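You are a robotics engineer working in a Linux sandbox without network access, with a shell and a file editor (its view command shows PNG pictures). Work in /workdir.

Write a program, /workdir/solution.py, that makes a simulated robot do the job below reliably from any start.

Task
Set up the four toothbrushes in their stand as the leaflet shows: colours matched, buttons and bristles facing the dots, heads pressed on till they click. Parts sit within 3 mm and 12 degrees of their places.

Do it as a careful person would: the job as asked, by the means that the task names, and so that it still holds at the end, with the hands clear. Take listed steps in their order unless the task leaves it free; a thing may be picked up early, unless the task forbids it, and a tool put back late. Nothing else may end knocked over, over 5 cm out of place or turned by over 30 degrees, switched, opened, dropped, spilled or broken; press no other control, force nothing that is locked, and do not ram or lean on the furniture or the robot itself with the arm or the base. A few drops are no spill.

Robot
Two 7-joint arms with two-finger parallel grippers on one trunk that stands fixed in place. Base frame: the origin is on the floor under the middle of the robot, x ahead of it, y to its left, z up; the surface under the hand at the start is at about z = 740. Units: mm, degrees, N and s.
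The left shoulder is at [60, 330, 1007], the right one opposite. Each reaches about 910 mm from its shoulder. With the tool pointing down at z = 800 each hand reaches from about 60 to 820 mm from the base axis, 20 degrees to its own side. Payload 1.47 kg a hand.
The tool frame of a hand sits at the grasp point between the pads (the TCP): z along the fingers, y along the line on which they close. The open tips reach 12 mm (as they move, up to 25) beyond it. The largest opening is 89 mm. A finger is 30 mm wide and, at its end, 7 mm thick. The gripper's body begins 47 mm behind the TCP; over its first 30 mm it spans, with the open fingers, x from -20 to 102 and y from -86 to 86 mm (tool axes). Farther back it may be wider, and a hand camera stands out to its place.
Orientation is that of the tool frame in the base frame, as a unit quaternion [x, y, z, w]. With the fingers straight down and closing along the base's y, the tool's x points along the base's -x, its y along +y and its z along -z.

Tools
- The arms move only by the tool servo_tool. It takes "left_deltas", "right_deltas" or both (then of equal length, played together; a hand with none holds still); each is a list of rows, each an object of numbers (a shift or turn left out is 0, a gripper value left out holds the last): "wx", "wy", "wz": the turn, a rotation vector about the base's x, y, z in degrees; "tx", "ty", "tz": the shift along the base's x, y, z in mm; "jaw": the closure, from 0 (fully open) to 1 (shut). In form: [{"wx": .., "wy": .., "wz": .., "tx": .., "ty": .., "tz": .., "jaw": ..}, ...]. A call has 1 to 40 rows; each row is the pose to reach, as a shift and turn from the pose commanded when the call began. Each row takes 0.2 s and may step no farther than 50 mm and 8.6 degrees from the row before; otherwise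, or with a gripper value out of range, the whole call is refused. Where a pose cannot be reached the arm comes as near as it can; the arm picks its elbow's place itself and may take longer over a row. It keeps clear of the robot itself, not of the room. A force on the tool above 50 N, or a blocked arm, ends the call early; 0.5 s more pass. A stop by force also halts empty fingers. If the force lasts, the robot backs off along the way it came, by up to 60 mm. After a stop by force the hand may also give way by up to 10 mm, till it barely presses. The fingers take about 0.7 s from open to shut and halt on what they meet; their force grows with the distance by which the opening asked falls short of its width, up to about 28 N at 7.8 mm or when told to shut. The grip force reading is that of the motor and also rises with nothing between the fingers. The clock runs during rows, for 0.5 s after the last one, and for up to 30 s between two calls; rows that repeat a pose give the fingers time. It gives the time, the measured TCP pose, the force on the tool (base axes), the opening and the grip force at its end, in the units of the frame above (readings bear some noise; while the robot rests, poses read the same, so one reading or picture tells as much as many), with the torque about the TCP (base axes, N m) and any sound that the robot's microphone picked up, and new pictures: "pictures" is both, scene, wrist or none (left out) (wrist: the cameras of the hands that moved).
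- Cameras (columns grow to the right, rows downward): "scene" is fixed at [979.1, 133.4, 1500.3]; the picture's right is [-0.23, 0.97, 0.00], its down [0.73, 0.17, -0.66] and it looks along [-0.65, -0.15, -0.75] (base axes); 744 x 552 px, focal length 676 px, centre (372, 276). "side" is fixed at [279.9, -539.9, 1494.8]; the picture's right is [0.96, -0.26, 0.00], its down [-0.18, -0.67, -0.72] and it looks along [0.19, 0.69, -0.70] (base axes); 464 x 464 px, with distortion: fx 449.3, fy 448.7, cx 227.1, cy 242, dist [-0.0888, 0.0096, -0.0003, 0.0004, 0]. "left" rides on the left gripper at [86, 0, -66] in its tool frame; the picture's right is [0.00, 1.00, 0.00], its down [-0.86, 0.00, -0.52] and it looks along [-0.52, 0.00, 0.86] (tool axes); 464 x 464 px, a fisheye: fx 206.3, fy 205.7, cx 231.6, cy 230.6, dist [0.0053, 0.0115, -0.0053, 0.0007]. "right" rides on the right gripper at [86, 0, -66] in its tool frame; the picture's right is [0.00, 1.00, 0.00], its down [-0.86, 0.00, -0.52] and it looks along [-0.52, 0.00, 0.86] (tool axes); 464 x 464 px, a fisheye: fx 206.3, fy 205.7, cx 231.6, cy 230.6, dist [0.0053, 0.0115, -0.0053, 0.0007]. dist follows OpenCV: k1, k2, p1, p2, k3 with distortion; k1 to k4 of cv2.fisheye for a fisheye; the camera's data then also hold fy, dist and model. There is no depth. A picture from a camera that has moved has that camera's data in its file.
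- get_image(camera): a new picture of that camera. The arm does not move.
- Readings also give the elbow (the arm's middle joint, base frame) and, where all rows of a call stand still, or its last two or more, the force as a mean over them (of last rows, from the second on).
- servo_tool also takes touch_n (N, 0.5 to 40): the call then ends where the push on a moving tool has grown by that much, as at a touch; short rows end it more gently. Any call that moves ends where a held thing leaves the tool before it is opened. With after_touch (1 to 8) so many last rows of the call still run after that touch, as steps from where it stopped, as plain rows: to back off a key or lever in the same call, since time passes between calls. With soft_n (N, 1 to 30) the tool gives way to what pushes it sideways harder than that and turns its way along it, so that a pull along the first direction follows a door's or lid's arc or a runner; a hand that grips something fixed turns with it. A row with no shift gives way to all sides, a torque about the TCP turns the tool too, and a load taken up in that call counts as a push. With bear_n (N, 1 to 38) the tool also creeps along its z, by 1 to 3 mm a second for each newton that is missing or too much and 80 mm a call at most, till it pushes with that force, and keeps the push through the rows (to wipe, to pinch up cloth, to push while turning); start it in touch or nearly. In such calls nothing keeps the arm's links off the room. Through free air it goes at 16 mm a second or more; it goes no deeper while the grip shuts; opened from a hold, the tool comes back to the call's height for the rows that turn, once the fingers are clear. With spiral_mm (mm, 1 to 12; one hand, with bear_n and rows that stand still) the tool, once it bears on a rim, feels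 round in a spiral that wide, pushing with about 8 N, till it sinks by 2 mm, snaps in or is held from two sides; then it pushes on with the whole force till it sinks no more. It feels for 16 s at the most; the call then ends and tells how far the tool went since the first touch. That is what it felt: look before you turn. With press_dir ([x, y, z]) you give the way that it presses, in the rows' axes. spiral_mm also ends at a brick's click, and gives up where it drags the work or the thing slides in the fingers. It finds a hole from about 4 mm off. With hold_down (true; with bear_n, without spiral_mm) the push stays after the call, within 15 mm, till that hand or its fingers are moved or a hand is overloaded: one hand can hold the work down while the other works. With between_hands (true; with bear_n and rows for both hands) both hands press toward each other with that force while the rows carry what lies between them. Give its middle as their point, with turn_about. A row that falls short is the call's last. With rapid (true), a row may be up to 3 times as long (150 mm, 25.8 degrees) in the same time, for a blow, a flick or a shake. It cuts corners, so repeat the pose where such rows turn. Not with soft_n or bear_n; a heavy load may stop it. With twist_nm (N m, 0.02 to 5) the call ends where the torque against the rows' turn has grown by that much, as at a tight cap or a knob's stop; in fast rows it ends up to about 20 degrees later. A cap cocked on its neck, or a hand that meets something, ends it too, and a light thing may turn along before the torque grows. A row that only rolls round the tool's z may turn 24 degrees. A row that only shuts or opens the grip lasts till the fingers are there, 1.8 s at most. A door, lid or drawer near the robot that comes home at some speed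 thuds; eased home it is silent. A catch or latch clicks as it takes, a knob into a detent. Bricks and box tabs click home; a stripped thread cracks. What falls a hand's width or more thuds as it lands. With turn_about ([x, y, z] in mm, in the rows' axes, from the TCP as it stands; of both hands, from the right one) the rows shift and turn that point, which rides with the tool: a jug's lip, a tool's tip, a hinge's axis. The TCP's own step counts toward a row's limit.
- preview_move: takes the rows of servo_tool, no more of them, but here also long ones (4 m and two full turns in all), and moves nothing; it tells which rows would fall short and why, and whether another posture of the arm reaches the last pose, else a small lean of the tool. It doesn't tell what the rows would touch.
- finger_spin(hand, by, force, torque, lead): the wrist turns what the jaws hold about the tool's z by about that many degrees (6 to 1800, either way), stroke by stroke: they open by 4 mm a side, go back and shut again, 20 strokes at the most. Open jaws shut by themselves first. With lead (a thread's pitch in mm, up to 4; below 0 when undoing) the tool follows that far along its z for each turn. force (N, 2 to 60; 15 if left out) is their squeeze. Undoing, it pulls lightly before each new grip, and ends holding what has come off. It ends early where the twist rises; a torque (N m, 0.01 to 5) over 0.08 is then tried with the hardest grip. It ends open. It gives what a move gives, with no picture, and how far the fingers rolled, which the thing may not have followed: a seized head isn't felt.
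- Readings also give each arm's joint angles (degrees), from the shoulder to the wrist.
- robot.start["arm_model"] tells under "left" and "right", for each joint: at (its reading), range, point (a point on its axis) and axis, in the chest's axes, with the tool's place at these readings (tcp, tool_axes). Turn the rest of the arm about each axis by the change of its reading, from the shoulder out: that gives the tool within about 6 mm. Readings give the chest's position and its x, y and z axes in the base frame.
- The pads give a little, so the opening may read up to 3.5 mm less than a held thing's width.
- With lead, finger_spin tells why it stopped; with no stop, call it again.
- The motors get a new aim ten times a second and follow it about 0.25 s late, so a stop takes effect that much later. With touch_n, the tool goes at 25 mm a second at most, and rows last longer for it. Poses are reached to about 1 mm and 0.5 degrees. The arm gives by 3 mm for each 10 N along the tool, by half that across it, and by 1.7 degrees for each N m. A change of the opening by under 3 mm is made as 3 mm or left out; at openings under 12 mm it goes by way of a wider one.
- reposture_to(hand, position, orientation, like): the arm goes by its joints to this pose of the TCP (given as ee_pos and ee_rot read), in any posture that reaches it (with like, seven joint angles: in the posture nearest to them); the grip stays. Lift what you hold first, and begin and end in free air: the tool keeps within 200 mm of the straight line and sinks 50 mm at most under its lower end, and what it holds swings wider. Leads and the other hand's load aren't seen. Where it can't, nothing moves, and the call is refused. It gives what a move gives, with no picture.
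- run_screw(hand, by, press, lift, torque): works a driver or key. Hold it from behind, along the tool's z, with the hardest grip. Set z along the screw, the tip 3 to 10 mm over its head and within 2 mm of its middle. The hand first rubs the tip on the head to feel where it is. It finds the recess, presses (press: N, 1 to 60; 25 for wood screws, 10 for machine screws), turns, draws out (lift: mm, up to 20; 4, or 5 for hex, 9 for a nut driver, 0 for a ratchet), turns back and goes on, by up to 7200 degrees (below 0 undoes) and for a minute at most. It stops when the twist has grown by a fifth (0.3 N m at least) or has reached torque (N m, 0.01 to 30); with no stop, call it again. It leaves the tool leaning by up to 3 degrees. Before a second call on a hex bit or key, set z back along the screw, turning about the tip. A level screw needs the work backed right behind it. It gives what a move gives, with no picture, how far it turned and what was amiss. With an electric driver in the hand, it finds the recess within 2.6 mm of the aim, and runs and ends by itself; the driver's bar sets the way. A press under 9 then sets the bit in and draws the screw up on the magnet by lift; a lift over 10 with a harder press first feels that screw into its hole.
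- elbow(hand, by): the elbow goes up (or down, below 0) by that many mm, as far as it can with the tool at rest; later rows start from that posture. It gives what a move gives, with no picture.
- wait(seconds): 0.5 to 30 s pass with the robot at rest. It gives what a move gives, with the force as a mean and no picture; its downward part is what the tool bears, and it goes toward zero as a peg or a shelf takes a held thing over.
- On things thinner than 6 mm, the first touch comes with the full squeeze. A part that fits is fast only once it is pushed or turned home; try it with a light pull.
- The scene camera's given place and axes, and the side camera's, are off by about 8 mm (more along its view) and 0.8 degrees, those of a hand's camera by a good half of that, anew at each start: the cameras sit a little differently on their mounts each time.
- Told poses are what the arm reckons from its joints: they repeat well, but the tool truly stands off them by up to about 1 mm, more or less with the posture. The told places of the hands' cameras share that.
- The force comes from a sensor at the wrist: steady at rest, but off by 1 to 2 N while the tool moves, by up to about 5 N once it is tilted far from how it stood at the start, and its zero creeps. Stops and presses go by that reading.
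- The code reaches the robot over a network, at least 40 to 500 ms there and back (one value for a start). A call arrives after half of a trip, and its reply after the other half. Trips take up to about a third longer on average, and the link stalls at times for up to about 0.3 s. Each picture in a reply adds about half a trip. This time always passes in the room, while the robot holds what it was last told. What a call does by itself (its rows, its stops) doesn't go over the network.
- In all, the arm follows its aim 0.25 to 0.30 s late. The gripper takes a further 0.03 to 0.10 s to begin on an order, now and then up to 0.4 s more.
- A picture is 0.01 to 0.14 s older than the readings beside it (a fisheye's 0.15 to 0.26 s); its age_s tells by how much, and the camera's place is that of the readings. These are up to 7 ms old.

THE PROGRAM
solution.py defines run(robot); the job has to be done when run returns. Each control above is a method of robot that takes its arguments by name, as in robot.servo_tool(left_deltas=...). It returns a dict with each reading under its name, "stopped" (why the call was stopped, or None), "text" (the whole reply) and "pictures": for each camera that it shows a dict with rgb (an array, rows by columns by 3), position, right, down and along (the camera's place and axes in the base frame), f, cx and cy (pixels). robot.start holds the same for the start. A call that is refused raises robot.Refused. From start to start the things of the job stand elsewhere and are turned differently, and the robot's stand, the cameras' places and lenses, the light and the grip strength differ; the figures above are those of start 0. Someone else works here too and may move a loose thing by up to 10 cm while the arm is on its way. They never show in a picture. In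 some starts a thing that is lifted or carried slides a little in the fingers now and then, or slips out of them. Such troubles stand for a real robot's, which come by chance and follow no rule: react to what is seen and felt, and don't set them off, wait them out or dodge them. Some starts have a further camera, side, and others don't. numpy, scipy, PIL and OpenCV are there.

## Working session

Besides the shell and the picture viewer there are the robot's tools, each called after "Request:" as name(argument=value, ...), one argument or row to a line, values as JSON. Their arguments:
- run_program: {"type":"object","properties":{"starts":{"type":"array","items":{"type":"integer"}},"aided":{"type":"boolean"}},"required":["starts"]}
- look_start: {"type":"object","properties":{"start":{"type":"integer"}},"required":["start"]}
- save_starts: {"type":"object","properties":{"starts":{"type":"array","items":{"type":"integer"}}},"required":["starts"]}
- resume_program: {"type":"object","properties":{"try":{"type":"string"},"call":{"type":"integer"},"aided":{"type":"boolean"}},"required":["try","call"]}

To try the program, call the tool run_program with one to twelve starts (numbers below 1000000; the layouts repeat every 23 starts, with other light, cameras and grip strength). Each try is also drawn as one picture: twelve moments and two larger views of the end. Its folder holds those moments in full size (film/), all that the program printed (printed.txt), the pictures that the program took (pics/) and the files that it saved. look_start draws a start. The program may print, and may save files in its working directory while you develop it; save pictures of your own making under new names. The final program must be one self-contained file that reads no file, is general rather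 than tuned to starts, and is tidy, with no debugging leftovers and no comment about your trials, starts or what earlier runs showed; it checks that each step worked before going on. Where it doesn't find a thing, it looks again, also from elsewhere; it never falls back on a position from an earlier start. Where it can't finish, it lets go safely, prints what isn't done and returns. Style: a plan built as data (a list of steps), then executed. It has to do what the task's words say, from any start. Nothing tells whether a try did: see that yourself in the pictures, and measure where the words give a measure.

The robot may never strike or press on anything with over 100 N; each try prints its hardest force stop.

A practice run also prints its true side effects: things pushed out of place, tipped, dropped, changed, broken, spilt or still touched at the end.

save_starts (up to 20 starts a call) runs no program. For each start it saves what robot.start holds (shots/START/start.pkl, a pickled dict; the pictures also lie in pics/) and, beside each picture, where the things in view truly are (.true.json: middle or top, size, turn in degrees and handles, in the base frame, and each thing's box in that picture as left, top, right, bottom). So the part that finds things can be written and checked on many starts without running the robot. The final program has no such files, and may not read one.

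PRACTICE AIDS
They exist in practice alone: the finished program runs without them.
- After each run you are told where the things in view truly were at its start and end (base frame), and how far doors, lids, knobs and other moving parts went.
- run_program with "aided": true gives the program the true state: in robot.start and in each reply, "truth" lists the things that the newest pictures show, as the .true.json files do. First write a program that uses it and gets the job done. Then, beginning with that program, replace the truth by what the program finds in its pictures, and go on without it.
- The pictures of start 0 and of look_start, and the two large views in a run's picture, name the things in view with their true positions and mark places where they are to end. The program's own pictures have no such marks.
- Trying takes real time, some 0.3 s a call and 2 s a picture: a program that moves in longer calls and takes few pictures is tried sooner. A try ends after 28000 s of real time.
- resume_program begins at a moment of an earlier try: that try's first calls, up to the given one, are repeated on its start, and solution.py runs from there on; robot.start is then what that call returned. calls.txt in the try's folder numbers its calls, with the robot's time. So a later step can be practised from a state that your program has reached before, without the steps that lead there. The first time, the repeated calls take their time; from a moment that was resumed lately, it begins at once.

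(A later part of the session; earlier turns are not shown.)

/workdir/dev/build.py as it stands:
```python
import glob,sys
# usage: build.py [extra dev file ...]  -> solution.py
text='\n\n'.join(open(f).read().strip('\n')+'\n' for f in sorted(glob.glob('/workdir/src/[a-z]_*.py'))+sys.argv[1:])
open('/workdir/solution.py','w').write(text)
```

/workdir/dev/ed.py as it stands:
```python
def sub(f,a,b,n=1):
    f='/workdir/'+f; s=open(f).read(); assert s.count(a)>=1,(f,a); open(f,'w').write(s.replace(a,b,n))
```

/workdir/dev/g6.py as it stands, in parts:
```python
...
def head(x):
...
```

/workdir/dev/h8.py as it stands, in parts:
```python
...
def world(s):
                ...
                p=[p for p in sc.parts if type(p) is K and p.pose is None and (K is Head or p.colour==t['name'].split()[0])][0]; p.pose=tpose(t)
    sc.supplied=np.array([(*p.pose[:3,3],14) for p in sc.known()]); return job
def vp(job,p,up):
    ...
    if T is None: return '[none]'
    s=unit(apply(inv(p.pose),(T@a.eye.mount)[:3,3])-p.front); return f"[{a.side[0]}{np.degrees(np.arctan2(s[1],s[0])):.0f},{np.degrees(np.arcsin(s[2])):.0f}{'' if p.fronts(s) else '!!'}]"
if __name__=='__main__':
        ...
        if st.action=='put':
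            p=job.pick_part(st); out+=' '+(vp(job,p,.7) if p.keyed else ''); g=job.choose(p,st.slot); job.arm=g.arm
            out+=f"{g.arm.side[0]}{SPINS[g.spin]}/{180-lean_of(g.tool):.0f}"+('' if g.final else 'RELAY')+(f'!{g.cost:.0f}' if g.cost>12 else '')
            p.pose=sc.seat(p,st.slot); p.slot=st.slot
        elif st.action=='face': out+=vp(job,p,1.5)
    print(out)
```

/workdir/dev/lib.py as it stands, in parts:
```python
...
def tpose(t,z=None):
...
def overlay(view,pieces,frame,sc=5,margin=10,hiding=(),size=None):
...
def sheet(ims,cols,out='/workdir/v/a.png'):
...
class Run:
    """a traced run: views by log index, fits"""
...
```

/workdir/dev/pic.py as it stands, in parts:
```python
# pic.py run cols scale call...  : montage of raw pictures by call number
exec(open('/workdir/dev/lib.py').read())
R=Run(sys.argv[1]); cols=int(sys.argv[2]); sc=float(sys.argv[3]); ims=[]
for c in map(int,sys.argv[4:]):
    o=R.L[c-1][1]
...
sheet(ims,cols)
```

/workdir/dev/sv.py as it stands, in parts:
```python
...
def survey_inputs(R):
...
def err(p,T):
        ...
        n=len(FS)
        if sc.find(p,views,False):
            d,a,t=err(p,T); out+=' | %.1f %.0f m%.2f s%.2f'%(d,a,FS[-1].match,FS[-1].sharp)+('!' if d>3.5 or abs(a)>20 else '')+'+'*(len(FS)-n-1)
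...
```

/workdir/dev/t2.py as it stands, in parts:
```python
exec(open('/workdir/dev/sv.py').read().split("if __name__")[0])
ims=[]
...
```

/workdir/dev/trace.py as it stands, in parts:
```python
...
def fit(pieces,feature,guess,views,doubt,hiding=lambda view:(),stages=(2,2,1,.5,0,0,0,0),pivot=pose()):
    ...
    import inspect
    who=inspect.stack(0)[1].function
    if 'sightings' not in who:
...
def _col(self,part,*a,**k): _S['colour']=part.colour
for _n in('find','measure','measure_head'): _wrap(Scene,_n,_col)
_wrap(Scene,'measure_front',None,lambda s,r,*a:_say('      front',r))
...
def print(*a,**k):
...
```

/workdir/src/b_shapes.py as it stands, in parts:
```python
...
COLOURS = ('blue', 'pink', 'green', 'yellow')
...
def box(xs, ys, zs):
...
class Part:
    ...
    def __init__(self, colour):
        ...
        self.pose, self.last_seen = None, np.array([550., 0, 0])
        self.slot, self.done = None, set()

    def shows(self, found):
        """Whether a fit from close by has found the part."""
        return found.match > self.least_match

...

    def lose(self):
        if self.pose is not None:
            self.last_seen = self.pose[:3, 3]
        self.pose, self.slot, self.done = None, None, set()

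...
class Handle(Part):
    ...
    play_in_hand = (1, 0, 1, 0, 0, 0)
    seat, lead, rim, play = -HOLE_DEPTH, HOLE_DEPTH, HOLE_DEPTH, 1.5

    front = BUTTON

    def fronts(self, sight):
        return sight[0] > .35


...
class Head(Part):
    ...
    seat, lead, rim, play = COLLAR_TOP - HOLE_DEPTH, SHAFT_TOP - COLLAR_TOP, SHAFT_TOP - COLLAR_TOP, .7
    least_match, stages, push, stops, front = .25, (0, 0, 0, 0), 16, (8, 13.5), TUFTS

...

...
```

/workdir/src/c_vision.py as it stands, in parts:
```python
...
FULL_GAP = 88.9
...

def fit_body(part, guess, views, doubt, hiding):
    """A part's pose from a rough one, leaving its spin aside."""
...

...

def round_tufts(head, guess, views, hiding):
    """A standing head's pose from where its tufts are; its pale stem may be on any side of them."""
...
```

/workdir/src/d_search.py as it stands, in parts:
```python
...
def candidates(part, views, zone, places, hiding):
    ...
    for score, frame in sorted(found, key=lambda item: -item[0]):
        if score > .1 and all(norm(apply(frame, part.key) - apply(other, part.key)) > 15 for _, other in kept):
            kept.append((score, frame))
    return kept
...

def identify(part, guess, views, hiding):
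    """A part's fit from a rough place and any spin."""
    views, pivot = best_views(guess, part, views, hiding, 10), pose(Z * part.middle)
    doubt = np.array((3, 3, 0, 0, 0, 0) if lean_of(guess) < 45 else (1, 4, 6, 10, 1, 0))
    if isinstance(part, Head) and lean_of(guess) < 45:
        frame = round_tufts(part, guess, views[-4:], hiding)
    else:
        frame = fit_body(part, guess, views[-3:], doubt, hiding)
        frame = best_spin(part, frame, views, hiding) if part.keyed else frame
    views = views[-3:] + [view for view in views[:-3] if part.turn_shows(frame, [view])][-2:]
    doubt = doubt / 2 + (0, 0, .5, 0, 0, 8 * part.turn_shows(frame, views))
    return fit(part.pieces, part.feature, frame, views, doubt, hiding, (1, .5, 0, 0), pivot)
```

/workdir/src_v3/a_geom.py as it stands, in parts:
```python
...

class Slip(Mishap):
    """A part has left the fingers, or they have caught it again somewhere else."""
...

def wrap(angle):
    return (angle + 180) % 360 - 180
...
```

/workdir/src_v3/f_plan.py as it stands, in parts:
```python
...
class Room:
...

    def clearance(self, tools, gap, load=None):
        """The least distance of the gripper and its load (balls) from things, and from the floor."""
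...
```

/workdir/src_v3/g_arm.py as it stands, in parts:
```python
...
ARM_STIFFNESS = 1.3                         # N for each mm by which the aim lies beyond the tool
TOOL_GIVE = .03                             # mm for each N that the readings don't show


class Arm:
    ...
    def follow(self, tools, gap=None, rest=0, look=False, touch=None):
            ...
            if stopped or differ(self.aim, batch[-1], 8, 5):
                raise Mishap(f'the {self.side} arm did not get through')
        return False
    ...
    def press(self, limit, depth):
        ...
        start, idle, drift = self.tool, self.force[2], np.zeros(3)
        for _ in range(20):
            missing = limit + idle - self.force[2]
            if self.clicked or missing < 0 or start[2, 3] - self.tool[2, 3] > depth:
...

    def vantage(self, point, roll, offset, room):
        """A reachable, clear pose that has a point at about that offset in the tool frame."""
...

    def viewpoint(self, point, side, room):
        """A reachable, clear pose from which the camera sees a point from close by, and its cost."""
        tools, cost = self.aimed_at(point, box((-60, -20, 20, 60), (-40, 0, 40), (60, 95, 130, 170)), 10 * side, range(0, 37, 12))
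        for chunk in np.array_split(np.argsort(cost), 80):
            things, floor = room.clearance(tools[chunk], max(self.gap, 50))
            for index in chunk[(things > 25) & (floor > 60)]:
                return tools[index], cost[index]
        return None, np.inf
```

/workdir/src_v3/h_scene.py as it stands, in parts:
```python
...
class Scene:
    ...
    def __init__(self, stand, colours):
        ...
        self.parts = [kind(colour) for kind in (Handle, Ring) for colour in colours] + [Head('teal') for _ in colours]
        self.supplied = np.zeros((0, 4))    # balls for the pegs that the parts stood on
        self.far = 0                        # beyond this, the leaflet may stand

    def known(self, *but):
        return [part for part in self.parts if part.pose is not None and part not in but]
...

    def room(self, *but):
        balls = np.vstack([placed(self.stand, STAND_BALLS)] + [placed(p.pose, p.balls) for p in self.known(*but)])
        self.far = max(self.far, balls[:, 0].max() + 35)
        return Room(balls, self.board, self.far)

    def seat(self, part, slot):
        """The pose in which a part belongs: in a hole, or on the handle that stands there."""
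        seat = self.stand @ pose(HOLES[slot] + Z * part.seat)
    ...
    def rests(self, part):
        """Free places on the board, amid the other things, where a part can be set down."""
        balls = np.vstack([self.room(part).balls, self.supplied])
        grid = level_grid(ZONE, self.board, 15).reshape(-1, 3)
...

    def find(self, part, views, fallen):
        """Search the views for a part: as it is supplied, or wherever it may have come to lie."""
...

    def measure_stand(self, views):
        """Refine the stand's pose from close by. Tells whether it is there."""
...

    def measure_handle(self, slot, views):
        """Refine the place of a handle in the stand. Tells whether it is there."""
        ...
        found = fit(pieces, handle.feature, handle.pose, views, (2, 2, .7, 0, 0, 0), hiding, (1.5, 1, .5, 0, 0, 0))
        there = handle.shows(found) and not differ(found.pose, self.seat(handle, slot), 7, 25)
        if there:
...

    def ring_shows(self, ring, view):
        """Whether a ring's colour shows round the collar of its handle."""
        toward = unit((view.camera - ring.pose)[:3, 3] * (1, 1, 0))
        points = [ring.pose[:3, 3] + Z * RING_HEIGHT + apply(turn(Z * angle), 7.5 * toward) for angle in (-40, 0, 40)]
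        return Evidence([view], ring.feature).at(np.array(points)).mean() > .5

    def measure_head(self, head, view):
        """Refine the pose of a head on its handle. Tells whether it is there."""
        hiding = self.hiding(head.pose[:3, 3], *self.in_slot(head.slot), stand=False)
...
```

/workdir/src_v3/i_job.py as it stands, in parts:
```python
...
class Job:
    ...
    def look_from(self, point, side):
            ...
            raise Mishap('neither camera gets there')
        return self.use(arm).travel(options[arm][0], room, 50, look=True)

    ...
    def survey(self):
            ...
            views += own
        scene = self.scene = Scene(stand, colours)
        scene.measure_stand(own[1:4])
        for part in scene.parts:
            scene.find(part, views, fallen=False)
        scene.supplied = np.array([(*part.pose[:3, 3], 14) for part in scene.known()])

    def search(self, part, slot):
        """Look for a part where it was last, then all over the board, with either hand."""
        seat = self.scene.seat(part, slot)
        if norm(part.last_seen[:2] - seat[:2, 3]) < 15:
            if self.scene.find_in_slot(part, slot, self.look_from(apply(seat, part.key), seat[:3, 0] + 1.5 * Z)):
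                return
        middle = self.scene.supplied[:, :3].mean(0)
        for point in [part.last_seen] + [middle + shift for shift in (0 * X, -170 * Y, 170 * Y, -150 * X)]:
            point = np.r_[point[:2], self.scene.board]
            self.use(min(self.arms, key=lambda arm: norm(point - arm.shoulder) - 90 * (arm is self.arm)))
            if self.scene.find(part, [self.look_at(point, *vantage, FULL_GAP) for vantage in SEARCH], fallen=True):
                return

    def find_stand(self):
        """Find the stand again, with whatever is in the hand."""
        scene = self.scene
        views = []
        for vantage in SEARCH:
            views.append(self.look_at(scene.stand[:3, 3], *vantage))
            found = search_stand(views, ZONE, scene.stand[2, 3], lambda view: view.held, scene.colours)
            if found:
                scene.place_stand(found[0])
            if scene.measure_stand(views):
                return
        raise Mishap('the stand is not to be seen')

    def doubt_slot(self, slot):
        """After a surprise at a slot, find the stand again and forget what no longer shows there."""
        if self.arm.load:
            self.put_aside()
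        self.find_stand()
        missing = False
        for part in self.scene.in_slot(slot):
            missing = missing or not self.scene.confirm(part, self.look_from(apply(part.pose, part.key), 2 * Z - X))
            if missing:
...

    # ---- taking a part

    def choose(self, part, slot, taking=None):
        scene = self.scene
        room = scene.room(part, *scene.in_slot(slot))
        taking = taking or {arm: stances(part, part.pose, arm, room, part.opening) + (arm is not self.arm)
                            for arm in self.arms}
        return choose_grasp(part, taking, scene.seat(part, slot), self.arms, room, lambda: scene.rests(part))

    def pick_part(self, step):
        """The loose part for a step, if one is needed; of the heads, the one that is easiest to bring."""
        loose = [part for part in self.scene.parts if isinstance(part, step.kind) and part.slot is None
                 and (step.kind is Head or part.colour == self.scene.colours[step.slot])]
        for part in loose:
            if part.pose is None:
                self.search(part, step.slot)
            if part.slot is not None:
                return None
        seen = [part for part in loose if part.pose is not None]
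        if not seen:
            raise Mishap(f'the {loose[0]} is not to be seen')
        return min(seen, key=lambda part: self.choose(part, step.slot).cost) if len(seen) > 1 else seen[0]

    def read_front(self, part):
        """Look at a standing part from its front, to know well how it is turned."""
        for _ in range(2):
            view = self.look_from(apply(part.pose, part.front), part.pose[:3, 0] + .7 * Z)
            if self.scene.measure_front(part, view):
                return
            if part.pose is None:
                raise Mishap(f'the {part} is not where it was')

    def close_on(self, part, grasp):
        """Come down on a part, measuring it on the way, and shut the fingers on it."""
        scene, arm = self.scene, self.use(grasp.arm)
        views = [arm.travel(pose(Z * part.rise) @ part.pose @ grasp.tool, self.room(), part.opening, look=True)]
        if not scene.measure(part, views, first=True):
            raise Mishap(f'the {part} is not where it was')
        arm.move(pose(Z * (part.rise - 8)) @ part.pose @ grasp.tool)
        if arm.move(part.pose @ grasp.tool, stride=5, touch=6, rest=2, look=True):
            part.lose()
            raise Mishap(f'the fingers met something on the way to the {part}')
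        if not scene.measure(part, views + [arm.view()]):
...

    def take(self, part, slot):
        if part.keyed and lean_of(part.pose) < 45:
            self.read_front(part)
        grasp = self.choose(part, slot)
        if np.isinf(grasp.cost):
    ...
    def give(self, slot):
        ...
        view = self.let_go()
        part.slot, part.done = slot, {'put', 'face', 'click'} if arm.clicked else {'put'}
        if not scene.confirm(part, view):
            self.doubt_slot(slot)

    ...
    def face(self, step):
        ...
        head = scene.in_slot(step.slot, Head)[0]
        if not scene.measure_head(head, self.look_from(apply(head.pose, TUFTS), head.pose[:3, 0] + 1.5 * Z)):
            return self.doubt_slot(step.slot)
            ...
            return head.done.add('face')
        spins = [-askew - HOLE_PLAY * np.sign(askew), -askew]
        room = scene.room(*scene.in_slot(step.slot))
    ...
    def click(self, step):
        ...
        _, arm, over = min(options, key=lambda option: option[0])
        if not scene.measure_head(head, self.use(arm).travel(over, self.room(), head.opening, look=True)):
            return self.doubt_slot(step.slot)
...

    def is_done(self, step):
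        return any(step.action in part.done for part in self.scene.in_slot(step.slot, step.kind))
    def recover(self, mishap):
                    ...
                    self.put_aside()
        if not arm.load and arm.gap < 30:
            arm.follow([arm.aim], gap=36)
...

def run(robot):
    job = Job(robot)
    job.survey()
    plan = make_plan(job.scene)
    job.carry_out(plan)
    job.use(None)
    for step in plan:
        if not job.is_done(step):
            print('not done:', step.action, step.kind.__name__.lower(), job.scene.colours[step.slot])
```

```bash
cd /workdir && cat > dev/e1.py <<'E'
exec(open('/workdir/dev/ed.py').read())
def between(f,a,b,new):
    f='/workdir/'+f; s=open(f).read(); i=s.index(a); j=s.index(b,i) if b else len(s); open(f,'w').write(s[:i]+new+s[j:])
# ---- geometry, shapes
sub('src/a_geom.py','''class Slip(Mishap):''','''class Blocked(Mishap):
    """An arm has not got to where it was sent."""


class Slip(Mishap):''')
sub('src/a_geom.py','''def wrap(angle):''','''def stands(frame):
    return lean_of(frame) < 45


def wrap(angle):''')
between('src/b_shapes.py','    def shows(self, found):\n        """Whether a fit','    def lose(self):','''    def front_in(self, frame, views):
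        """Whether the front of the part at a pose would be in sight in any of the views."""
        return self.keyed and any(unit(apply(inv(frame), view.camera[:3, 3]) - self.front)[0] > .33
                                  and view.sample(view.free(), apply(frame, [self.front])) > .9 for view in views)

    def shows(self, found, views):
        """Whether a fit from close by has found the part."""
        return found.match > self.least_match

    def freedom(self, frame, shift, views):
        """How far a pose may be off if its place is good to a shift, and the pivot that this is about."""
        spin = 6 * self.front_in(frame, views)
        if stands(frame):
            lean = .5 * (self.slot is not None)
            return np.array((shift, shift, .7, lean, lean, spin)), pose()
        upward = np.degrees(np.arctan2(frame[2, 1], frame[2, 0]))
        return np.array((.7, shift, 1.5 * shift, 2 * shift, 2, spin)), upright(Z * self.middle, upward)

    def lowest(self, frame):
        return apply(frame, outline(self.pieces))[:, 2].min()

''')
sub('src/b_shapes.py','''    seat, lead, rim, play = -HOLE_DEPTH, HOLE_DEPTH, HOLE_DEPTH, 1.5

    front = BUTTON

    def fronts(self, sight):
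        return sight[0] > .35
''','''    seat, lead, rim, play = -HOLE_DEPTH, HOLE_DEPTH, HOLE_DEPTH, 1.5
    front = BUTTON
''')
between('src/b_shapes.py','    def fronts(self, sight):\n        return sight[0] > -.25',None,'''    def shows(self, found, views):
        return found.sharp > .4 and (found.match > self.least_match or not self.front_in(found.pose, views))
''')
sub('src/b_shapes.py','least_match, stages, push, stops, front = .25,','least_match, stages, push, stops, front = .3,')
# ---- vision
between('src/c_vision.py','def fit_body','def round_tufts','''def fit_body(part, guess, views, shift, hiding, rise=0):
    """A part's pose from one that may be off by a shift and a rise, leaving its spin aside."""
    doubt, pivot = part.freedom(guess, shift, [])
    doubt[2 if stands(guess) else 0] = rise
    return fit(part.body, part.feature, guess, views, doubt, hiding, part.stages, pivot).pose


def fit_part(part, guess, views, shift, hiding):
    """A part's fit from a pose that is nearly right."""
    doubt, pivot = part.freedom(guess, shift, views)
    return fit(part.pieces, part.feature, guess, views, doubt, hiding, (1.5, 1, .5, 0, 0, 0), pivot)


def best_spin(part, frame, views, hiding):
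    """A part's pose, spun about its axis to where a drawing of it best explains the views."""
    patches = [Patch(view, part.pieces, frame, part.feature, hiding, 24) for view in views]
    step = 180 if isinstance(part, Handle) and not stands(frame) else 15
    return min((frame @ turn(Z * spin) for spin in range(0, 360, step)),
               key=lambda spun: sum(patch.misfit(part.pieces, spun) for patch in patches if patch.usable))


''')
between('src/d_search.py','def identify',None,'''def identify(part, guess, views, hiding):
    """A part's fit from a rough place and any spin."""
    views = best_views(guess, part, views, hiding, 10)
    if isinstance(part, Head) and stands(guess):
        frame = round_tufts(part, guess, views[-4:], hiding)
    else:
        frame = fit_body(part, guess, views[-3:], 3, hiding)
        frame = best_spin(part, frame, views, hiding) if part.keyed else frame
    views = views[-3:] + [view for view in views[:-3] if part.front_in(frame, [view])][-2:]
    return fit_part(part, frame, views, 1.5, hiding)
''')
# ---- planning
sub('src/f_plan.py','''    def clearance(self, tools''','''    def hides(self, eye, point):
        """Whether anything stands between a camera and a point on the face of a part."""
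        line = np.linspace(eye, point + 25 * unit(eye - point), 20)
        return (norm(line[:, None] - self.balls[:, :3], axis=-1) < self.balls[:, 3] + 5).any()

    def clearance(self, tools''')
# ---- arm
sub('src/g_arm.py',"raise Mishap(f'the {self.side} arm did not get through')","raise Blocked(f'the {self.side} arm did not get through')")
between('src/g_arm.py','        for _ in range(20):\n            missing','    def vantage','''        with contextlib.suppress(Blocked):
            for _ in range(20):
                missing = limit + idle - self.force[2]
                if self.clicked or missing < 0 or start[2, 3] - self.tool[2, 3] > depth:
                    break
                error = (start - self.tool)[:3, 3] * (1, 1, 0)
                drift = .7 * drift + .4 * error
                self.shift(error * .8 + drift - Z * np.clip(missing / ARM_STIFFNESS + .5, 1, 4), stride=2)
        with contextlib.suppress(Blocked):
            self.move(pose(self.tool[:3, 3] + Z * max(0, self.force[2] - idle) * TOOL_GIVE, self.aim[:3, :3]), stride=12)

''')
between('src/g_arm.py','    def viewpoint',None,'''    def viewpoint(self, point, side, room):
        """A reachable, clear pose from which the camera sees a point from close by, and its cost."""
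        tools, cost = self.aimed_at(point, box((-60, -30, 0, 30, 60), [0], (60, 95, 130, 170)), 10 * side, range(0, 37, 12))
        for chunk in np.array_split(np.argsort(cost), 40):
            things, floor = room.clearance(tools[chunk], max(self.gap, LOOKING_GAP))
            for index in chunk[(things > 25) & (floor > 60)]:
                if not room.hides((tools[index] @ self.eye.mount)[:3, 3], point):
                    return tools[index], cost[index]
        return None, np.inf
''')
sub('src/g_arm.py','''readings don't show
''','''readings don't show
LOOKING_GAP = 50                            # the fingers' gap for a close look between them
''')
# ---- scene
between('src/h_scene.py','        self.supplied = np','    def known','''        self.supplied = np.zeros((0, 3))    # where the parts stood at first
        self.pegs = np.zeros((0, 4))        # balls for the pegs that the rings and heads stood on
        self.far = 0                        # beyond this, the leaflet may stand

''')
between('src/h_scene.py','    def room(self','    def seat(','''    def room(self, *but):
        pegs = [peg for peg in self.pegs if all(part.pose is None or norm(peg[:2] - part.pose[:2, 3]) > 8 for part in but)]
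        balls = np.vstack([placed(self.stand, STAND_BALLS), *pegs] + [placed(p.pose, p.balls) for p in self.known(*but)])
        self.far = max(self.far, balls[:, 0].max() + 35)
        return Room(balls, self.board, self.far)

''')
sub('src/h_scene.py','balls = np.vstack([self.room(part).balls, self.supplied])','balls = np.vstack([self.room(part).balls, self.pegs])')
between('src/h_scene.py','    def find(self','    def measure_stand','''    def find_supplied(self, views):
        for part in self.parts:
            self.find(part, views, [(self.board + part.perch, [resting(part.key, pose(), 0)])])
        self.supplied = np.array([self.stand[:3, 3]] + [part.pose[:3, 3] for part in self.known()])
        self.pegs = np.array([(*part.pose[:2, 3], self.board + 9, 8) for part in self.known()
                              if not isinstance(part, Handle)]).reshape(-1, 4)

    def find_fallen(self, part, views):
        """Search the views for a part, standing or lying, on the board or beside it."""
        standing, table = [resting(part.key, pose(), 0)], self.board - BOARD_HEIGHT
        places = [(level, standing) for level in {self.board + part.perch, self.board, table}]
        return self.find(part, views, places + [(level, part.lying) for level in (self.board, table)], 6)

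    def find(self, part, views, places, tries=4):
        """Search the views for a part. places lists levels, each with the attitudes on it."""
        fits = []
        for guess in candidates(part, views, ZONE, places, self.hiding(None, part, stand=isinstance(part, Ring)))[:tries]:
            found = identify(part, guess, views, self.hiding(guess[:3, 3], part))
            taken = any(norm(apply(found.pose, part.key) - apply(other.pose, other.key)) < 12 for other in self.known())
            if found.match > part.least_match and found.sharp > .45 and not taken:
                fits.append(found)
                if len(places) == 1:
                    break
        if fits:
            part.pose = max(fits, key=lambda found: found.match + found.sharp).pose
        return bool(fits)

    def round_about(self, part):
        """For each view, the bodies that may hide a part."""
        if part.slot is not None:
            return self.hiding(part.pose[:3, 3], *self.in_slot(part.slot), stand=False)
        return self.hiding(apply(part.pose, part.key), part)

    def measure(self, part, views, rough=False):
        """Refine a part's pose from close by. Tells whether it shows there."""
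        hiding = self.round_about(part)
        guess = fit_body(part, part.pose, views, 4, hiding) if rough else part.pose
        found = fit_part(part, guess, views, 2, hiding)
        there = part.shows(found, views) and norm((found.pose - part.pose)[:3, 3]) < 10
        if there:
            part.pose = found.pose
        return there

    def measure_front(self, part, view):
        """Refine a part's pose, finding anew how it is turned if need be. Tells whether its front shows."""
        def front_shows():
            button, below = Evidence([view], part.feature).at(apply(part.pose, [BUTTON, BUTTON - 14 * Z]))
            return part.front_in(part.pose, [view]) and (isinstance(part, Head) or below - button > .4)

        if self.measure(part, [view], rough=part.slot is None) and front_shows():
            return True
        part.pose = best_spin(part, part.pose, [view], self.round_about(part))
        if part.front_in(part.pose, [view]) and self.measure(part, [view]) and front_shows():
            return True
        away = (part.pose - view.camera)[:2, 3]
        part.pose = upright(part.pose[:3, 3], np.degrees(np.arctan2(away[1], away[0])) + 50)
        return False

''')
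between('src/h_scene.py','    def measure_stand','    def measure_handle','''    def measure_stand(self, views, guess=None):
        """Refine the stand's pose from close by; what is in it moves along. Tells whether it is there."""
        guess = self.stand if guess is None else guess
        found = fit(STAND_TOP, printed(*COLOURS), guess, views, (2, 2, .7, 0, 0, 1),
                    self.hiding(None, stand=False), (2, 1, .5, 0, 0, 0))
        there = found.match > .55 and not differ(found.pose, guess, 8, 4)
        if there:
            for part in self.known():
                if part.slot is not None:
                    part.pose = found.pose @ inv(self.stand) @ part.pose
            self.stand = found.pose
        return there

    def find_stand(self, views):
        """Search the views for the stand, where it was and round about."""
        if self.measure_stand(views):
            return True
        zone = self.stand[:2, 3:] + (-220, 220)
        found = search_stand(views, zone, self.stand[2, 3], lambda view: view.held, self.colours)
        return bool(found) and norm((found[0] - self.stand)[:3, 3]) < 130 and self.measure_stand(views, found[0])

''')
sub('src/h_scene.py','there = handle.shows(found) and','there = handle.shows(found, views) and')
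between('src/h_scene.py','    def ring_shows',None,'''    def ring_shows(self, ring, view):
        """Whether a view from the side shows a ring's colour in place of the white of the collar."""
        if not self.measure_handle(ring.slot, [view]):
            return False
        collar = self.seat(ring, ring.slot)[:3, 3] + 3.5 * Z
        toward = unit((view.camera[:3, 3] - collar) * (1, 1, 0))
        return Evidence([view], ring.feature).at(np.array([collar + 5.8 * toward]))[0] > .7
''')
sub('src/d_search.py','''        if score > .1 and all(norm(apply(frame, part.key) - apply(other, part.key)) > 15 for _, other in kept):
            kept.append((score, frame))''','''        if score > .1 and all(norm((apply(frame, part.key) - apply(other, part.key)) * (1, 1, 3)) > 15 for other in kept):
            kept.append(frame)''')
E
python3 dev/e1.py
```

```text
(no output)
```

```bash
cd /workdir && cat >> dev/ed.py <<'E'
def between(f,a,b,new):
    f='/workdir/'+f; s=open(f).read(); i=s.index(a); j=s.index(b,i) if b else len(s); open(f,'w').write(s[:i]+new+s[j:])
E
cat > dev/e1.py <<'E'
exec(open('/workdir/dev/ed.py').read())
between('src/c_vision.py','def fit_body','def fit_part','''def fit_body(part, guess, views, shift, hiding):
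    """A part's pose from one that may be off by a shift, leaving its spin aside."""
    doubt, pivot = part.freedom(guess, shift, [])
    return fit(part.body, part.feature, guess, views, doubt, hiding, part.stages, pivot).pose


''')
between('src/h_scene.py','        if self.measure(part, [view], rough=part.slot is None) and','        part.pose = best_spin','''        there = self.measure(part, [view], rough=part.slot is None)
        if there and front_shows():
            return True
        if not there and part.slot is None:
            part.lose()
            raise Mishap(f'the {part} is not where it was')
''')
sub('src/b_shapes.py','''        self.slot, self.done = None, set()

''','''        self.slot, self.done, self.sought = None, set(), False

''')
sub('src/b_shapes.py','self.pose, self.slot, self.done = None, None, set()','self.pose, self.slot, self.done, self.sought = None, None, set(), False')
J='src/i_job.py'
sub(J,'room, 50, look=True)','room, LOOKING_GAP, look=True)')
between(J,'        scene = self.scene = Scene','    # ---- taking','''        self.scene = Scene(stand, colours)
        self.scene.measure_stand(own[1:4])
        self.scene.find_supplied(views)

    def read_front(self, part):
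        """Look at an upright part from its front, to know well how it is turned. Tells whether that shows."""
        return any(self.scene.measure_front(part, self.look_from(apply(part.pose, part.front), part.pose[:3, 0] + .8 * Z))
                   for _ in range(3))

    def confirm(self, part):
        """Look whether a part is in its slot; if not, it counts as lost."""
        scene, side = self.scene, self.scene.stand[:3, 0] + .5 * Z
        if isinstance(part, Head):
            there = self.read_front(part)
        elif isinstance(part, Ring):
            there = scene.ring_shows(part, self.look_from(apply(part.pose, part.key), side))
        else:
            there = scene.measure_handle(part.slot, [self.look_from(apply(part.pose, BUTTON), side)])
        if not there:
            part.lose()
        return there

    def search(self, part, slot):
        """Look for a part where it was last, then all over the board, with either hand."""
        scene, last_seen = self.scene, part.last_seen
        seat = pose(Z * np.mean(part.stops)) @ scene.seat(part, slot)
        if norm(last_seen[:2] - seat[:2, 3]) < 15:
            part.pose, part.slot, part.done = seat, slot, {'put'}
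            if self.confirm(part):
                return
        part.sought = True
        middle = scene.supplied.mean(0)
        for point in [last_seen] + [middle + shift for shift in (0 * X, -170 * Y, 170 * Y, -150 * X)]:
            point = np.r_[point[:2], scene.board]
            self.use(min(self.arms, key=lambda arm: norm(point - arm.shoulder) - 90 * (arm is self.arm)))
            if scene.find_fallen(part, [self.look_at(point, *vantage, FULL_GAP) for vantage in SEARCH]):
                return

    def find_stand(self):
        """Find the stand again, with whatever is in the hand."""
        views = []
        for vantage in SEARCH:
            views.append(self.look_at(self.scene.stand[:3, 3], *vantage))
            if self.scene.find_stand(views):
                return
        raise Mishap('the stand is not to be seen')

    def doubt_slot(self, slot):
        """After a surprise at a slot, find the stand again and forget what no longer shows there."""
        if self.arm.load:
            self.put_aside()
        self.find_stand()
        any(self.confirm(part) for part in reversed(self.scene.in_slot(slot)))

''')
between(J,'    def choose(self','    def take(','''    def choose(self, part, slot, taking=None):
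        scene = self.scene
        room = scene.room(part, *scene.in_slot(slot))
        if taking is None:
            round_part = scene.room(part)
            round_part.floor = part.lowest(part.pose) - part.perch * (part.pose[2, 3] > scene.board + 4 and stands(part.pose))
            taking = {arm: stances(part, part.pose, arm, round_part, part.opening) + (arm is not self.arm)
                      for arm in self.arms}
        return choose_grasp(part, taking, scene.seat(part, slot), self.arms, room, lambda: scene.rests(part))

    def pick_part(self, step):
        """The loose part for a step, if one is needed; of the heads, the one that is easiest to bring."""
        loose = [part for part in self.scene.parts if isinstance(part, step.kind) and part.slot is None
                 and (step.kind is Head or part.colour == self.scene.colours[step.slot])]
        for part in loose:
            if part.pose is None and not (part.sought and any(other.pose is not None for other in loose)):
                self.search(part, step.slot)
            if part.slot is not None:
                return None
        seen = [part for part in loose if part.pose is not None]
        if not seen:
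            raise Mishap(f'the {loose[0]} is not to be seen')
        return min(seen, key=lambda part: self.choose(part, step.slot).cost) if len(seen) > 1 else seen[0]

    def close_on(self, part, grasp):
        """Come down on a part, measuring it on the way, and shut the fingers on it."""
        def check(condition, trouble):
            if not condition:
                part.lose()
                raise Mishap(f'the {part} {trouble}')

        scene, arm = self.scene, self.use(grasp.arm)
        views = [arm.travel(pose(Z * part.rise) @ part.pose @ grasp.tool, self.room(), part.opening, look=True)]
        check(scene.measure(part, views, rough=part.slot is None), 'is not where it was')
        goal = part.pose @ grasp.tool
        arm.move(pose(Z * (part.rise - 8)) @ goal)
        if arm.move(goal, stride=5, touch=6, rest=2, look=True):
            check((arm.tool - goal)[2, 3] < 3, 'cannot be got at')
            arm.move(pose(Z * .7) @ arm.tool, rest=2, look=True)
            grasp = grasp._replace(tool=inv(part.pose) @ pose(Z * (arm.tool - goal)[2, 3]) @ goal)
        check(scene.measure(part, views + [arm.view()]), 'is not between the fingers')
        miss = apply(inv(arm.tool), apply(part.pose, grasp.tool[:3, 3])) * (.5, 1, .5)
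        if norm(miss) > .6:
            arm.shift(arm.tool[:3, :3] @ miss)
        arm.follow([arm.aim], gap=0, rest=2)
        check(.72 * part.width < arm.gap < 1.15 * part.width, 'has not been caught')
        grip = inv(arm.tool) @ part.pose
        grip[1, 3] -= apply(grip, Z * part.edges[0])[1]
        arm.load, arm.grip, arm.held_gap = part, grip, arm.gap
        self.grasp, self.origin = grasp._replace(tool=inv(grip)), part.pose
        part.lose()

''')
sub(J,'''        if part.keyed and lean_of(part.pose) < 45:
            self.read_front(part)
''','''        if part.keyed and stands(part.pose) and not self.read_front(part):
            part.lose()
            raise Mishap(f'the front of the {part} does not show')
''')
sub(J,'''        if not scene.confirm(part, view):
            self.doubt_slot(slot)''','''        if not isinstance(part, Head) and not scene.measure_handle(slot, [view]):
            self.doubt_slot(slot)''')
sub(J,"{'put', 'face', 'click'} if arm.clicked else {'put'}","{'put', 'click'} if arm.clicked else {'put'}")
between(J,'        if not scene.measure_head(head, self.look_from','        spins = [','''        if not self.confirm(head):
            return self.doubt_slot(step.slot)
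        askew = wrap(yaw_of(head.pose) - yaw_of(scene.stand))
        if abs(askew) < ASKEW or 'click' in head.done:
            return head.done.add('face')
''')
between(J,'        if not scene.measure_head(head, self.use(arm)','    def is_done','''        there = scene.measure(head, [self.use(arm).travel(over, self.room(), head.opening, look=True)])
        arm.follow([arm.aim], gap=0, rest=1)
        arm.clicked = False
        if there and arm.home_in(pose(apply(head.pose, Z * HEAD_HEIGHT), over[:3, :3]) @ pose(-tip), (8, 4, -6)):
            arm.press(CLICK_FORCE, head.rim)
            head.pose[2, 3] = apply(arm.tool, tip)[2] - HEAD_HEIGHT
            if arm.clicked or (head.pose - scene.seat(head, step.slot))[2, 3] < 1.5:
                head.done.add('click')
        arm.shift(Z * 20, stride=10)
        if 'click' not in head.done:
            head.done.discard('face')
            raise Mishap(f'the {head} has not clicked')

''')
sub(J,'if not arm.load and arm.gap < 30:','if not arm.load and 2.5 < arm.gap < 30:')
between(J,'def run(robot)',None,'''def run(robot):
    job = Job(robot)
    for _ in range(3):
        if not job.scene:
            job.attempt(job.survey)
    plan = make_plan(job.scene) if job.scene else []
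    job.carry_out(plan)
    job.attempt(job.use, None)
    if not plan:
        print('not done: anything, as the stand was not found')
    for step in plan:
        if not job.is_done(step):
            print('not done:', step.action, step.kind.__name__.lower(), job.scene.colours[step.slot])
''')
T='dev/trace.py'
sub(T,"for _n in('find','measure','measure_head')","for _n in('find','measure')")
sub(T,"who=inspect.stack(0)[1].function","who=[f.function for f in inspect.stack(0)[1:5] if f.function not in('fit_part','fit_body','<listcomp>')][0]; who='identify' if who=='round_tufts' else who")
sub('dev/sv.py','sc.find(p,views,False)','sc.find(p,views,[(sc.board+p.perch,[resting(p.key,pose(),0)])])')
sub('dev/h8.py',"sc.supplied=np.array([(*p.pose[:3,3],14) for p in sc.known()]); return job","sc.find=lambda *a:0; sc.find_supplied([]); return job")
sub('dev/h8.py',"p.fronts(s)","s[0]>.45"); sub('dev/h8.py',"vp(job,p,.7)","vp(job,p,.8)"); sub('dev/h8.py',"vp(job,p,1.5)","vp(job,p,.8)")
E
python3 dev/e1.py && grep -n "turn_shows\|measure_head\|place_stand\|first=" src/*.py; (python3 dev/h8.py $(seq 0 11) > v/s1.txt & python3 dev/h8.py $(seq 12 22) > v/s2.txt; wait); cat v/s1.txt v/s2.txt
```

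```text
0: [l-7,56]l90/0 [l41,55!!]l90/0 [r2,49]l90/0 [l-2,56]l90/0 l135/8 l15/0 l75/0 l60/0 [l3,47]l30/0[l9,46] [l13,47]l150/8[l8,46] [l-2,47]l30/16[l-4,45] [l3,47]r330/8[r-2,46]
1: [l3,47]r90/24 [l39,68!!]l270/24 [l4,55]l270/16 [l-7,47]l0/0 r75/16 r300/16 r195/8 r90/0 [r-32,47]r330/16[r29,61!!] [r8,47]r330/16[r5,76!!] [l-7,47]l30/24!12[l13,47] [l-2,47]l30/16[l-0,49]
2: [l-4,47]l180/8 [l45,68!!]l180/8 [l11,55]l90/8 [l1,47]l90/0 r285/16 r315/8 r135/0 r135/8 [r-23,47]l195/16[l30,56] [l1,47]l210/16[r10,43] [l6,47]r330/8[r-1,47] [r2,47]l30/16[r-1,47]
3: [l13,47]l0/0 [l18,47]l90/0 [l-16,48]l90/0 [l8,47]l90/0 l45/0 l135/8 l120/8 r90/0 [r-13,47]l30/0[l4,66!!] [l3,47]l30/8[l5,55] [l13,47]r15/16[l5,55] [r-18,47]r330/8[r-9,51]
4: [l5,47]l90/0 [l36,55]l90/0 [l3,56]l90/8 [l-5,47]r270/0 r285/8 r105/0 r255/0 r105/0 [l-5,47]l15/0[l6,46] [l-0,47]l30/16[l5,47] [l10,47]r330/8[r-6,46] [r-30,48]r150/8[r-7,46]
5: [l4,47]l90/0 [l-31,47]l90/0 [l6,54]l90/0 [l-6,47]l90/0 l135/16 l135/8 r270/8 r135/0 [r-16,47]l210/8[l39,55!!] [l24,47]l90/0[l38,55] [l14,47]l255/8[r1,44] [l-6,47]l90/0[l27,45]
6: [l7,47]l0/0 [l12,47]l90/0 [l35,54]l90/0 [l2,47]l90/0 l180/8 r105/0 r315/8 r330/8 [r-3,47]r210/0[r-9,46] [l-3,47]l30/8[l2,46] [l-8,47]l210/8[l3,46] [l7,47]l30/8[l4,45]
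7: [l5,47]r180/16 [r3,46]r180/16 [l31,55]l180/16 [l-0,47]l90/8 r285/8 r240/16 r270/16 r240/16 [r-5,48]r330/8[r-13,46] [r5,48]r150/16!13[r-14,38] [l-7,45]l150/16[l-10,36] [l-13,34]l150/24!12[l3,38]
8: [l5,47]r180/8 [r4,46]l90/8 [l32,55]l90/0 [l0,47]l90/0 r210/0 r240/8 r285/8 r255/16 [r-5,47]r330/8[r-12,45] [l5,47]r210/0[r-11,46] [r5,47]r330/16[r2,45] [l-1,44]l150/16[l2,46]
9: [l7,55]l90/0 [l-28,47]l90/0 [l9,55]l90/0 [l-3,47]l90/0 l135/8 l45/0 l75/0 l60/0 [l2,47]l30/0[l10,45] [l12,47]l150/8[l9,45] [l-3,47]l30/16[l8,46] [l2,47]r330/8[r-3,47]
10: [l13,47]l0/8 [l18,47]l90/0 [l42,68!!]l90/0 [l-7,47]l90/0 l180/16 r105/8 r75/0 r90/0 [r3,48]l30/8[l-6,67!!] [l-12,47]l30/8[l-4,67!!] [l13,47]l105/0!14[l-0,59] [l-2,47]r330/8[r3,48]
11: [l6,47]r180/8 [r-4,47]r270/8 [r18,34]l90/0 [l1,47]l90/0 r75/0 r75/0 r75/0 r165/0 [r6,47]r150/0[r-42,55!!] [l-1,45]l330/16[l-5,44] [l-4,47]l30/8[l-8,47] [l-9,47]l30/8[l-8,47]
12: [l7,55]l90/0 [l-28,47]l90/0 [r-0,49]l90/0 [l-3,47]l90/0 l135/8 l45/0 l75/0 l60/0 [l2,47]l30/0[l9,45] [l12,47]l150/8[l8,46] [l-3,47]l30/16[l7,46] [l2,47]r330/8[r-4,47]
13: [l3,47]r90/0 [r-19,49]l270/8 [l-2,55]l270/0 [l-7,47]r90/0 r60/0 r210/8 r105/0 r75/0 [r8,55]r330/8[r-5,55] [l1,45]r330/8[r-5,47] [l-7,47]l30/16[l8,47] [l-2,47]l30/16[l-5,47]
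14: [l5,47]l90/0 [l37,54]l90/0 [r9,47]l90/0 [l-5,47]l90/0 r315/8 r105/0 r135/0 r210/0 [r-31,55]l30/0[l6,46] [l10,47]l150/8[l5,46] [l-5,47]l30/16[l4,47] [l-0,47]r330/8[r-6,46]
15: [l6,47]r90/0 [l37,55]l270/16 [l4,56]l90/8 [l-4,47]l90/0 r75/0 r75/0 r120/8 r105/16 [r-4,48]r330/8[r-1,56] [r-29,48]r150/8[r-1,56] [r1,48]r120/0[r-1,56] [l-4,47]l330/8[l7,57]
16: [l8,47]l0/0 [l13,47]l270/0 [l35,55]l270/0 [l3,47]r90/0 r120/8 r90/0 r75/0 r330/0 [l-2,47]l30/0[l5,47] [l-2,47]r330/16[r5,47] [l-7,47]r285/16!13[r5,47] [r8,47]r330/24[r5,47]
17: [l8,47]l0/8 [l13,47]l90/0 [l36,55]l90/0 [l3,47]l90/0 r210/0 r255/0 r315/8 r270/8 [r-2,48]r210/0[r-7,46] [l-7,47]r210/0[r-6,47] [r8,48]r330/16[r6,46] [r-31,56]l30/8[l5,46]
18: [l8,55]l0/0 [l-27,47]l270/0 [l11,54]l270/0 [l-2,47]l270/8 l180/8 l15/0 l60/8 l135/0 [l3,47]l30/8[l2,49] [l13,47]l150/8[l4,47] [l-2,47]l30/16[l4,47] [l3,47]l30/24[l4,47]
19: [l9,47]r180/8 [r-7,47]r90/16 [r-7,43]r270/24 [r-17,55]r270/8 r210/0 r240/8 r270/8 r240/8 [r-17,47]r330/8[r-23,46] [l-4,46]r210/0[r-10,45] [r-7,47]r330/16[r-9,45] [r-47,55!!]r240/8!15[r-8,46]
20: [l9,47]r90/0 [r-1,47]r270/0 [r10,42]r270/16 [r-26,47]r90/0 r75/0 r210/0 r60/0 r75/0 [r-6,47]r150/0[r26,49] [r-46,56!!]r210/8[r-41,55!!] [l-6,47]r210/0[r-39,56!!] [r-1,47]l30/8[l-3,45]
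21: [l5,47]r270/0 [r1,53]l270/0 [l-0,56]l270/0 [l-5,47]r90/0 r75/0 r225/8 r75/0 r75/0 [r-5,48]r330/8[r0,56] [r-30,56]r330/8[r0,56] [l-5,47]l30/16[l-0,47] [l-0,47]l30/16[l-0,47]
22: [l5,47]r180/16 [r14,36]l90/24 [l-25,47]l180/16 [l-0,47]l90/8 r285/8 r240/16 r270/16 r240/16 [r-5,48]r330/8[r-12,46] [r5,48]r150/16!13[r-13,38] [r-31,55]l150/16[l3,38] [l-13,34]l150/16[l2,46]
```

```bash
cd /workdir && cat > dev/e1.py <<'E'
exec(open('/workdir/dev/ed.py').read())
sub('src/g_arm.py','''        tools, cost = self.aimed_at(point, box((-60, -30, 0, 30, 60), [0], (60, 95, 130, 170)), 10 * side, range(0, 37, 12))
        for chunk in np.array_split(np.argsort(cost), 40):''','''        offsets = box(range(-120, 61, 30), [0], (60, 95, 130, 170))
        tools, cost = self.aimed_at(point, offsets[offsets @ (1, 0, .5) > -50], 14 * side, range(0, 37, 12))
        for chunk in np.array_split(np.argsort(cost), 60):''')
sub('dev/h8.py','''{'' if s[0]>.45 else '!!'}]"''','''{'' if s[0]>.45 else '!!'},{norm((T@a.eye.mount)[:3,3]-pt):.0f}]"''')
E
python3 dev/e1.py; (python3 dev/h8.py $(seq 0 11) > v/s1.txt & python3 dev/h8.py $(seq 12 22) > v/s2.txt; wait); cat v/s1.txt v/s2.txt | grep -o '\[[^]]*!![^]]*\]' | tr '\n' ' '; echo; cat v/s1.txt v/s2.txt | grep -o '[0-9]*\]' | tr -d ']' | sort -n | awk '{a[NR]=$1} END{print a[1],a[int(NR/2)],a[int(NR*.9)],a[NR]}'
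```

```text
[r29,61!!,172] [r16,64!!,153] [l-6,67!!,152] 
129 171 172 244
```

```bash
cd /workdir && sed -i 's/out+=.* | %.1f %.0f m%.2f s%.2f.%(d,a,FS\[-1\].match,FS\[-1\].sharp)/out+=" | %.1f %.0f s%.2f"%(d,a,FS[-1].sharp)/' dev/sv.py && (python3 dev/sv.py HaRiHe 015_start{1,2,3,4,5,6} > v/s1.txt &  python3 dev/sv.py HaRiHe 015_start{7,8,9,10,11,12} > v/s2.txt; wait); cat v/s1.txt v/s2.txt; python3 dev/build.py dev/trace.py; python3 -m pyflakes solution.py 2>/dev/null | head
```

```text
015_start1  | 0.8 2 s0.91 | 0.5 -3 s0.85 | 0.3 2 s0.90 | 0.5 133 s0.89! | 1.9 -0 s0.90 | 3.7 -0 s0.81! | 1.8 -0 s0.92 | 1.1 0 s0.94 | 2.4 -1 s0.68 | 1.4 -0 s0.79 | 2.3 1 s0.60 | 2.7 -1 s0.60 19s
015_start2  | 0.4 1 s0.92 | 0.4 3 s0.90 | 0.6 5 s0.92 | 0.6 2 s0.91 | 2.7 -0 s0.92 | 5.0 -0 s0.84! | 1.2 -0 s0.93 | 0.5 -0 s0.95 | 1.9 -3 s0.82 | 1.6 -3 s0.85 | 2.7 -0 s0.65 | 1.3 -10 s0.70 20s
015_start3  | 1.4 3 s0.90 | 0.5 2 s0.89 | 0.6 2 s0.87 | 0.3 2 s0.91 | 1.7 -0 s0.91 | 1.8 -0 s0.85 | 0.6 -0 s0.93 | 1.1 -0 s0.94 | 3.1 -1 s0.67 | 2.6 -2 s0.74 | 1.1 1 s0.80 | 1.5 -2 s0.85 20s
015_start4  | 0.2 1 s0.89 | 0.3 -2 s0.88 | 0.9 3 s0.88 | 0.2 1 s0.91 | 3.6 -0 s0.89! | 1.7 -0 s0.83 | 0.5 -0 s0.91 | 1.3 -0 s0.94 | 2.6 -4 s0.64 | 2.2 0 s0.72 | 2.5 -1 s0.71 | 2.4 2 s0.71 19s
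015_start5  | 0.5 1 s0.91 | 1.7 -2 s0.90 | 1.4 1 s0.90 | 1.9 1 s0.90 | 2.3 0 s0.91 | 4.4 -0 s0.83! | 2.4 -0 s0.91 | 3.6 -0 s0.91! | 3.1 -5 s0.76 | 1.9 -1 s0.76 | 4.1 -3 s0.68! | 3.2 3 s0.65 16s
015_start6  | 0.8 1 s0.91 | 0.5 1 s0.89 | 0.2 2 s0.89 | 0.2 -0 s0.90 | 0.8 -0 s0.91 | 4.5 -0 s0.82! | 1.0 -0 s0.92 | 0.4 -0 s0.95 | 2.8 -4 s0.72 | 2.1 -1 s0.74 | 2.5 -2 s0.72 | 2.5 1 s0.68 16s
015_start7  | 0.7 1 s0.89 | 0.8 1 s0.89 | 1.1 1 s0.88 | 0.6 0 s0.89 | 3.1 0 s0.90 | 2.5 -0 s0.83 | 2.4 -0 s0.91 | 2.5 -0 s0.93 | 1.9 6 s0.56 | 1.5 -0 s0.63 | 1.3 -0 s0.67 | 1.7 0 s0.62 19s
015_start8  | 0.5 2 s0.92 | 0.2 4 s0.91++ | 1.1 1 s0.92 | 0.6 -0 s0.91 | 2.9 -0 s0.91 | 5.1 -0 s0.82! | 2.2 -0 s0.92 | 1.3 -0 s0.94 | 2.5 -5 s0.83 | 1.7 -1 s0.78 | 1.5 1 s0.73 | 1.5 -1 s0.62 23s
015_start9  | 0.3 3 s0.91 | 0.8 4 s0.90 | 0.3 4 s0.89 | 0.9 1 s0.91 | 2.7 -0 s0.90 | 1.5 -0 s0.79 | 0.6 -0 s0.90 | 0.6 -0 s0.94 | 3.5 -4 s0.80 | 2.6 -3 s0.81 | 2.5 5 s0.74 | 2.9 -5 s0.67 21s
015_start10  | 0.5 -0 s0.90 | 0.5 1 s0.89 | 0.6 3 s0.89 | 0.6 0 s0.91 | 2.2 -0 s0.91 | 4.2 -0 s0.87! | 1.7 -0 s0.91 | 3.7 -0 s0.91! | 2.6 -2 s0.72 | 2.5 -4 s0.75 | 2.8 -3 s0.69 | 2.5 3 s0.69 18s
015_start11  | 0.7 1 s0.91 | 0.3 1 s0.87 | 0.5 3 s0.88 | 0.3 -0 s0.90 | 2.7 -0 s0.90 | 3.1 0 s0.83 | 0.8 -0 s0.92 | 0.6 -0 s0.95 | 1.5 -4 s0.73 | 2.5 3 s0.66 | 2.3 -6 s0.63 | 2.2 -4 s0.65 16s
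015_start12  | 0.9 1 s0.90 | 1.4 1 s0.88 | 0.9 3 s0.88 | 1.5 1 s0.90 | 1.4 -0 s0.90 | 5.0 -0 s0.82! | 1.2 -0 s0.92 | 1.5 -0 s0.94 | 2.4 -1 s0.75 | 1.8 -4 s0.71 | 1.7 -2 s0.73 | 1.8 -2 s0.71 16s
```

```bash
cd /workdir && cat > dev/t6.py <<'E'
exec(open('/workdir/dev/sv.py').read().split("if __name__")[0])
ims=[]
for run in sys.argv[1:]:
    R=Run(run); views,sc,T=survey_inputs(R)
    for p in sc.parts[:4]: p.pose=tpose([t for t in T if type(p).__name__.lower() in t['name'] and p.colour in t['name']][0])
    p=[p for p in sc.parts[4:8] if p.colour=='pink'][0]
    g=candidates(p,views,ZONE,[(sc.board+8,[resting(p.key,pose(),0)])],sc.hiding(None,p))[0]; hid=sc.hiding(g[:3,3],p); f=identify(p,g,views,hid); p.pose=f.pose; t=err(p,T)[2]; p.pose=None
    print(g[:3,3],f.pose[:3,3],t['centre'],sc.board)
    for v in best_views(g,p,views,hid,3): ims.append(overlay(v,RING,f.pose,size=250,hiding=hid(v))); ims.append(overlay(v,RING,tpose(t),size=250))
sheet(ims,6)
E
python3 dev/t6.py 015_start8 015_start12
```

```text
[ 620.   -226.    759.38] [ 619.78 -225.44  759.12] [622.0, -230.0, 764.0] 751.3809758469029
[ 500.   -160.    759.48] [ 501.04 -158.39  759.46] [503.0, -163.0, 764.0] 751.4815757802181
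```

View /workdir/v/a.png

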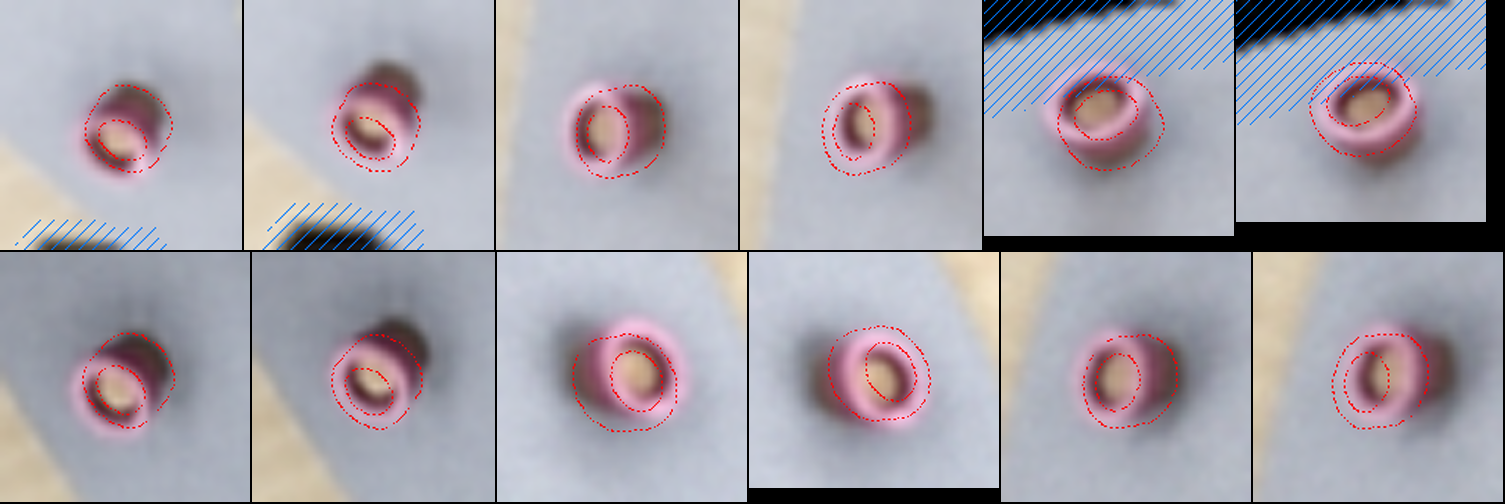

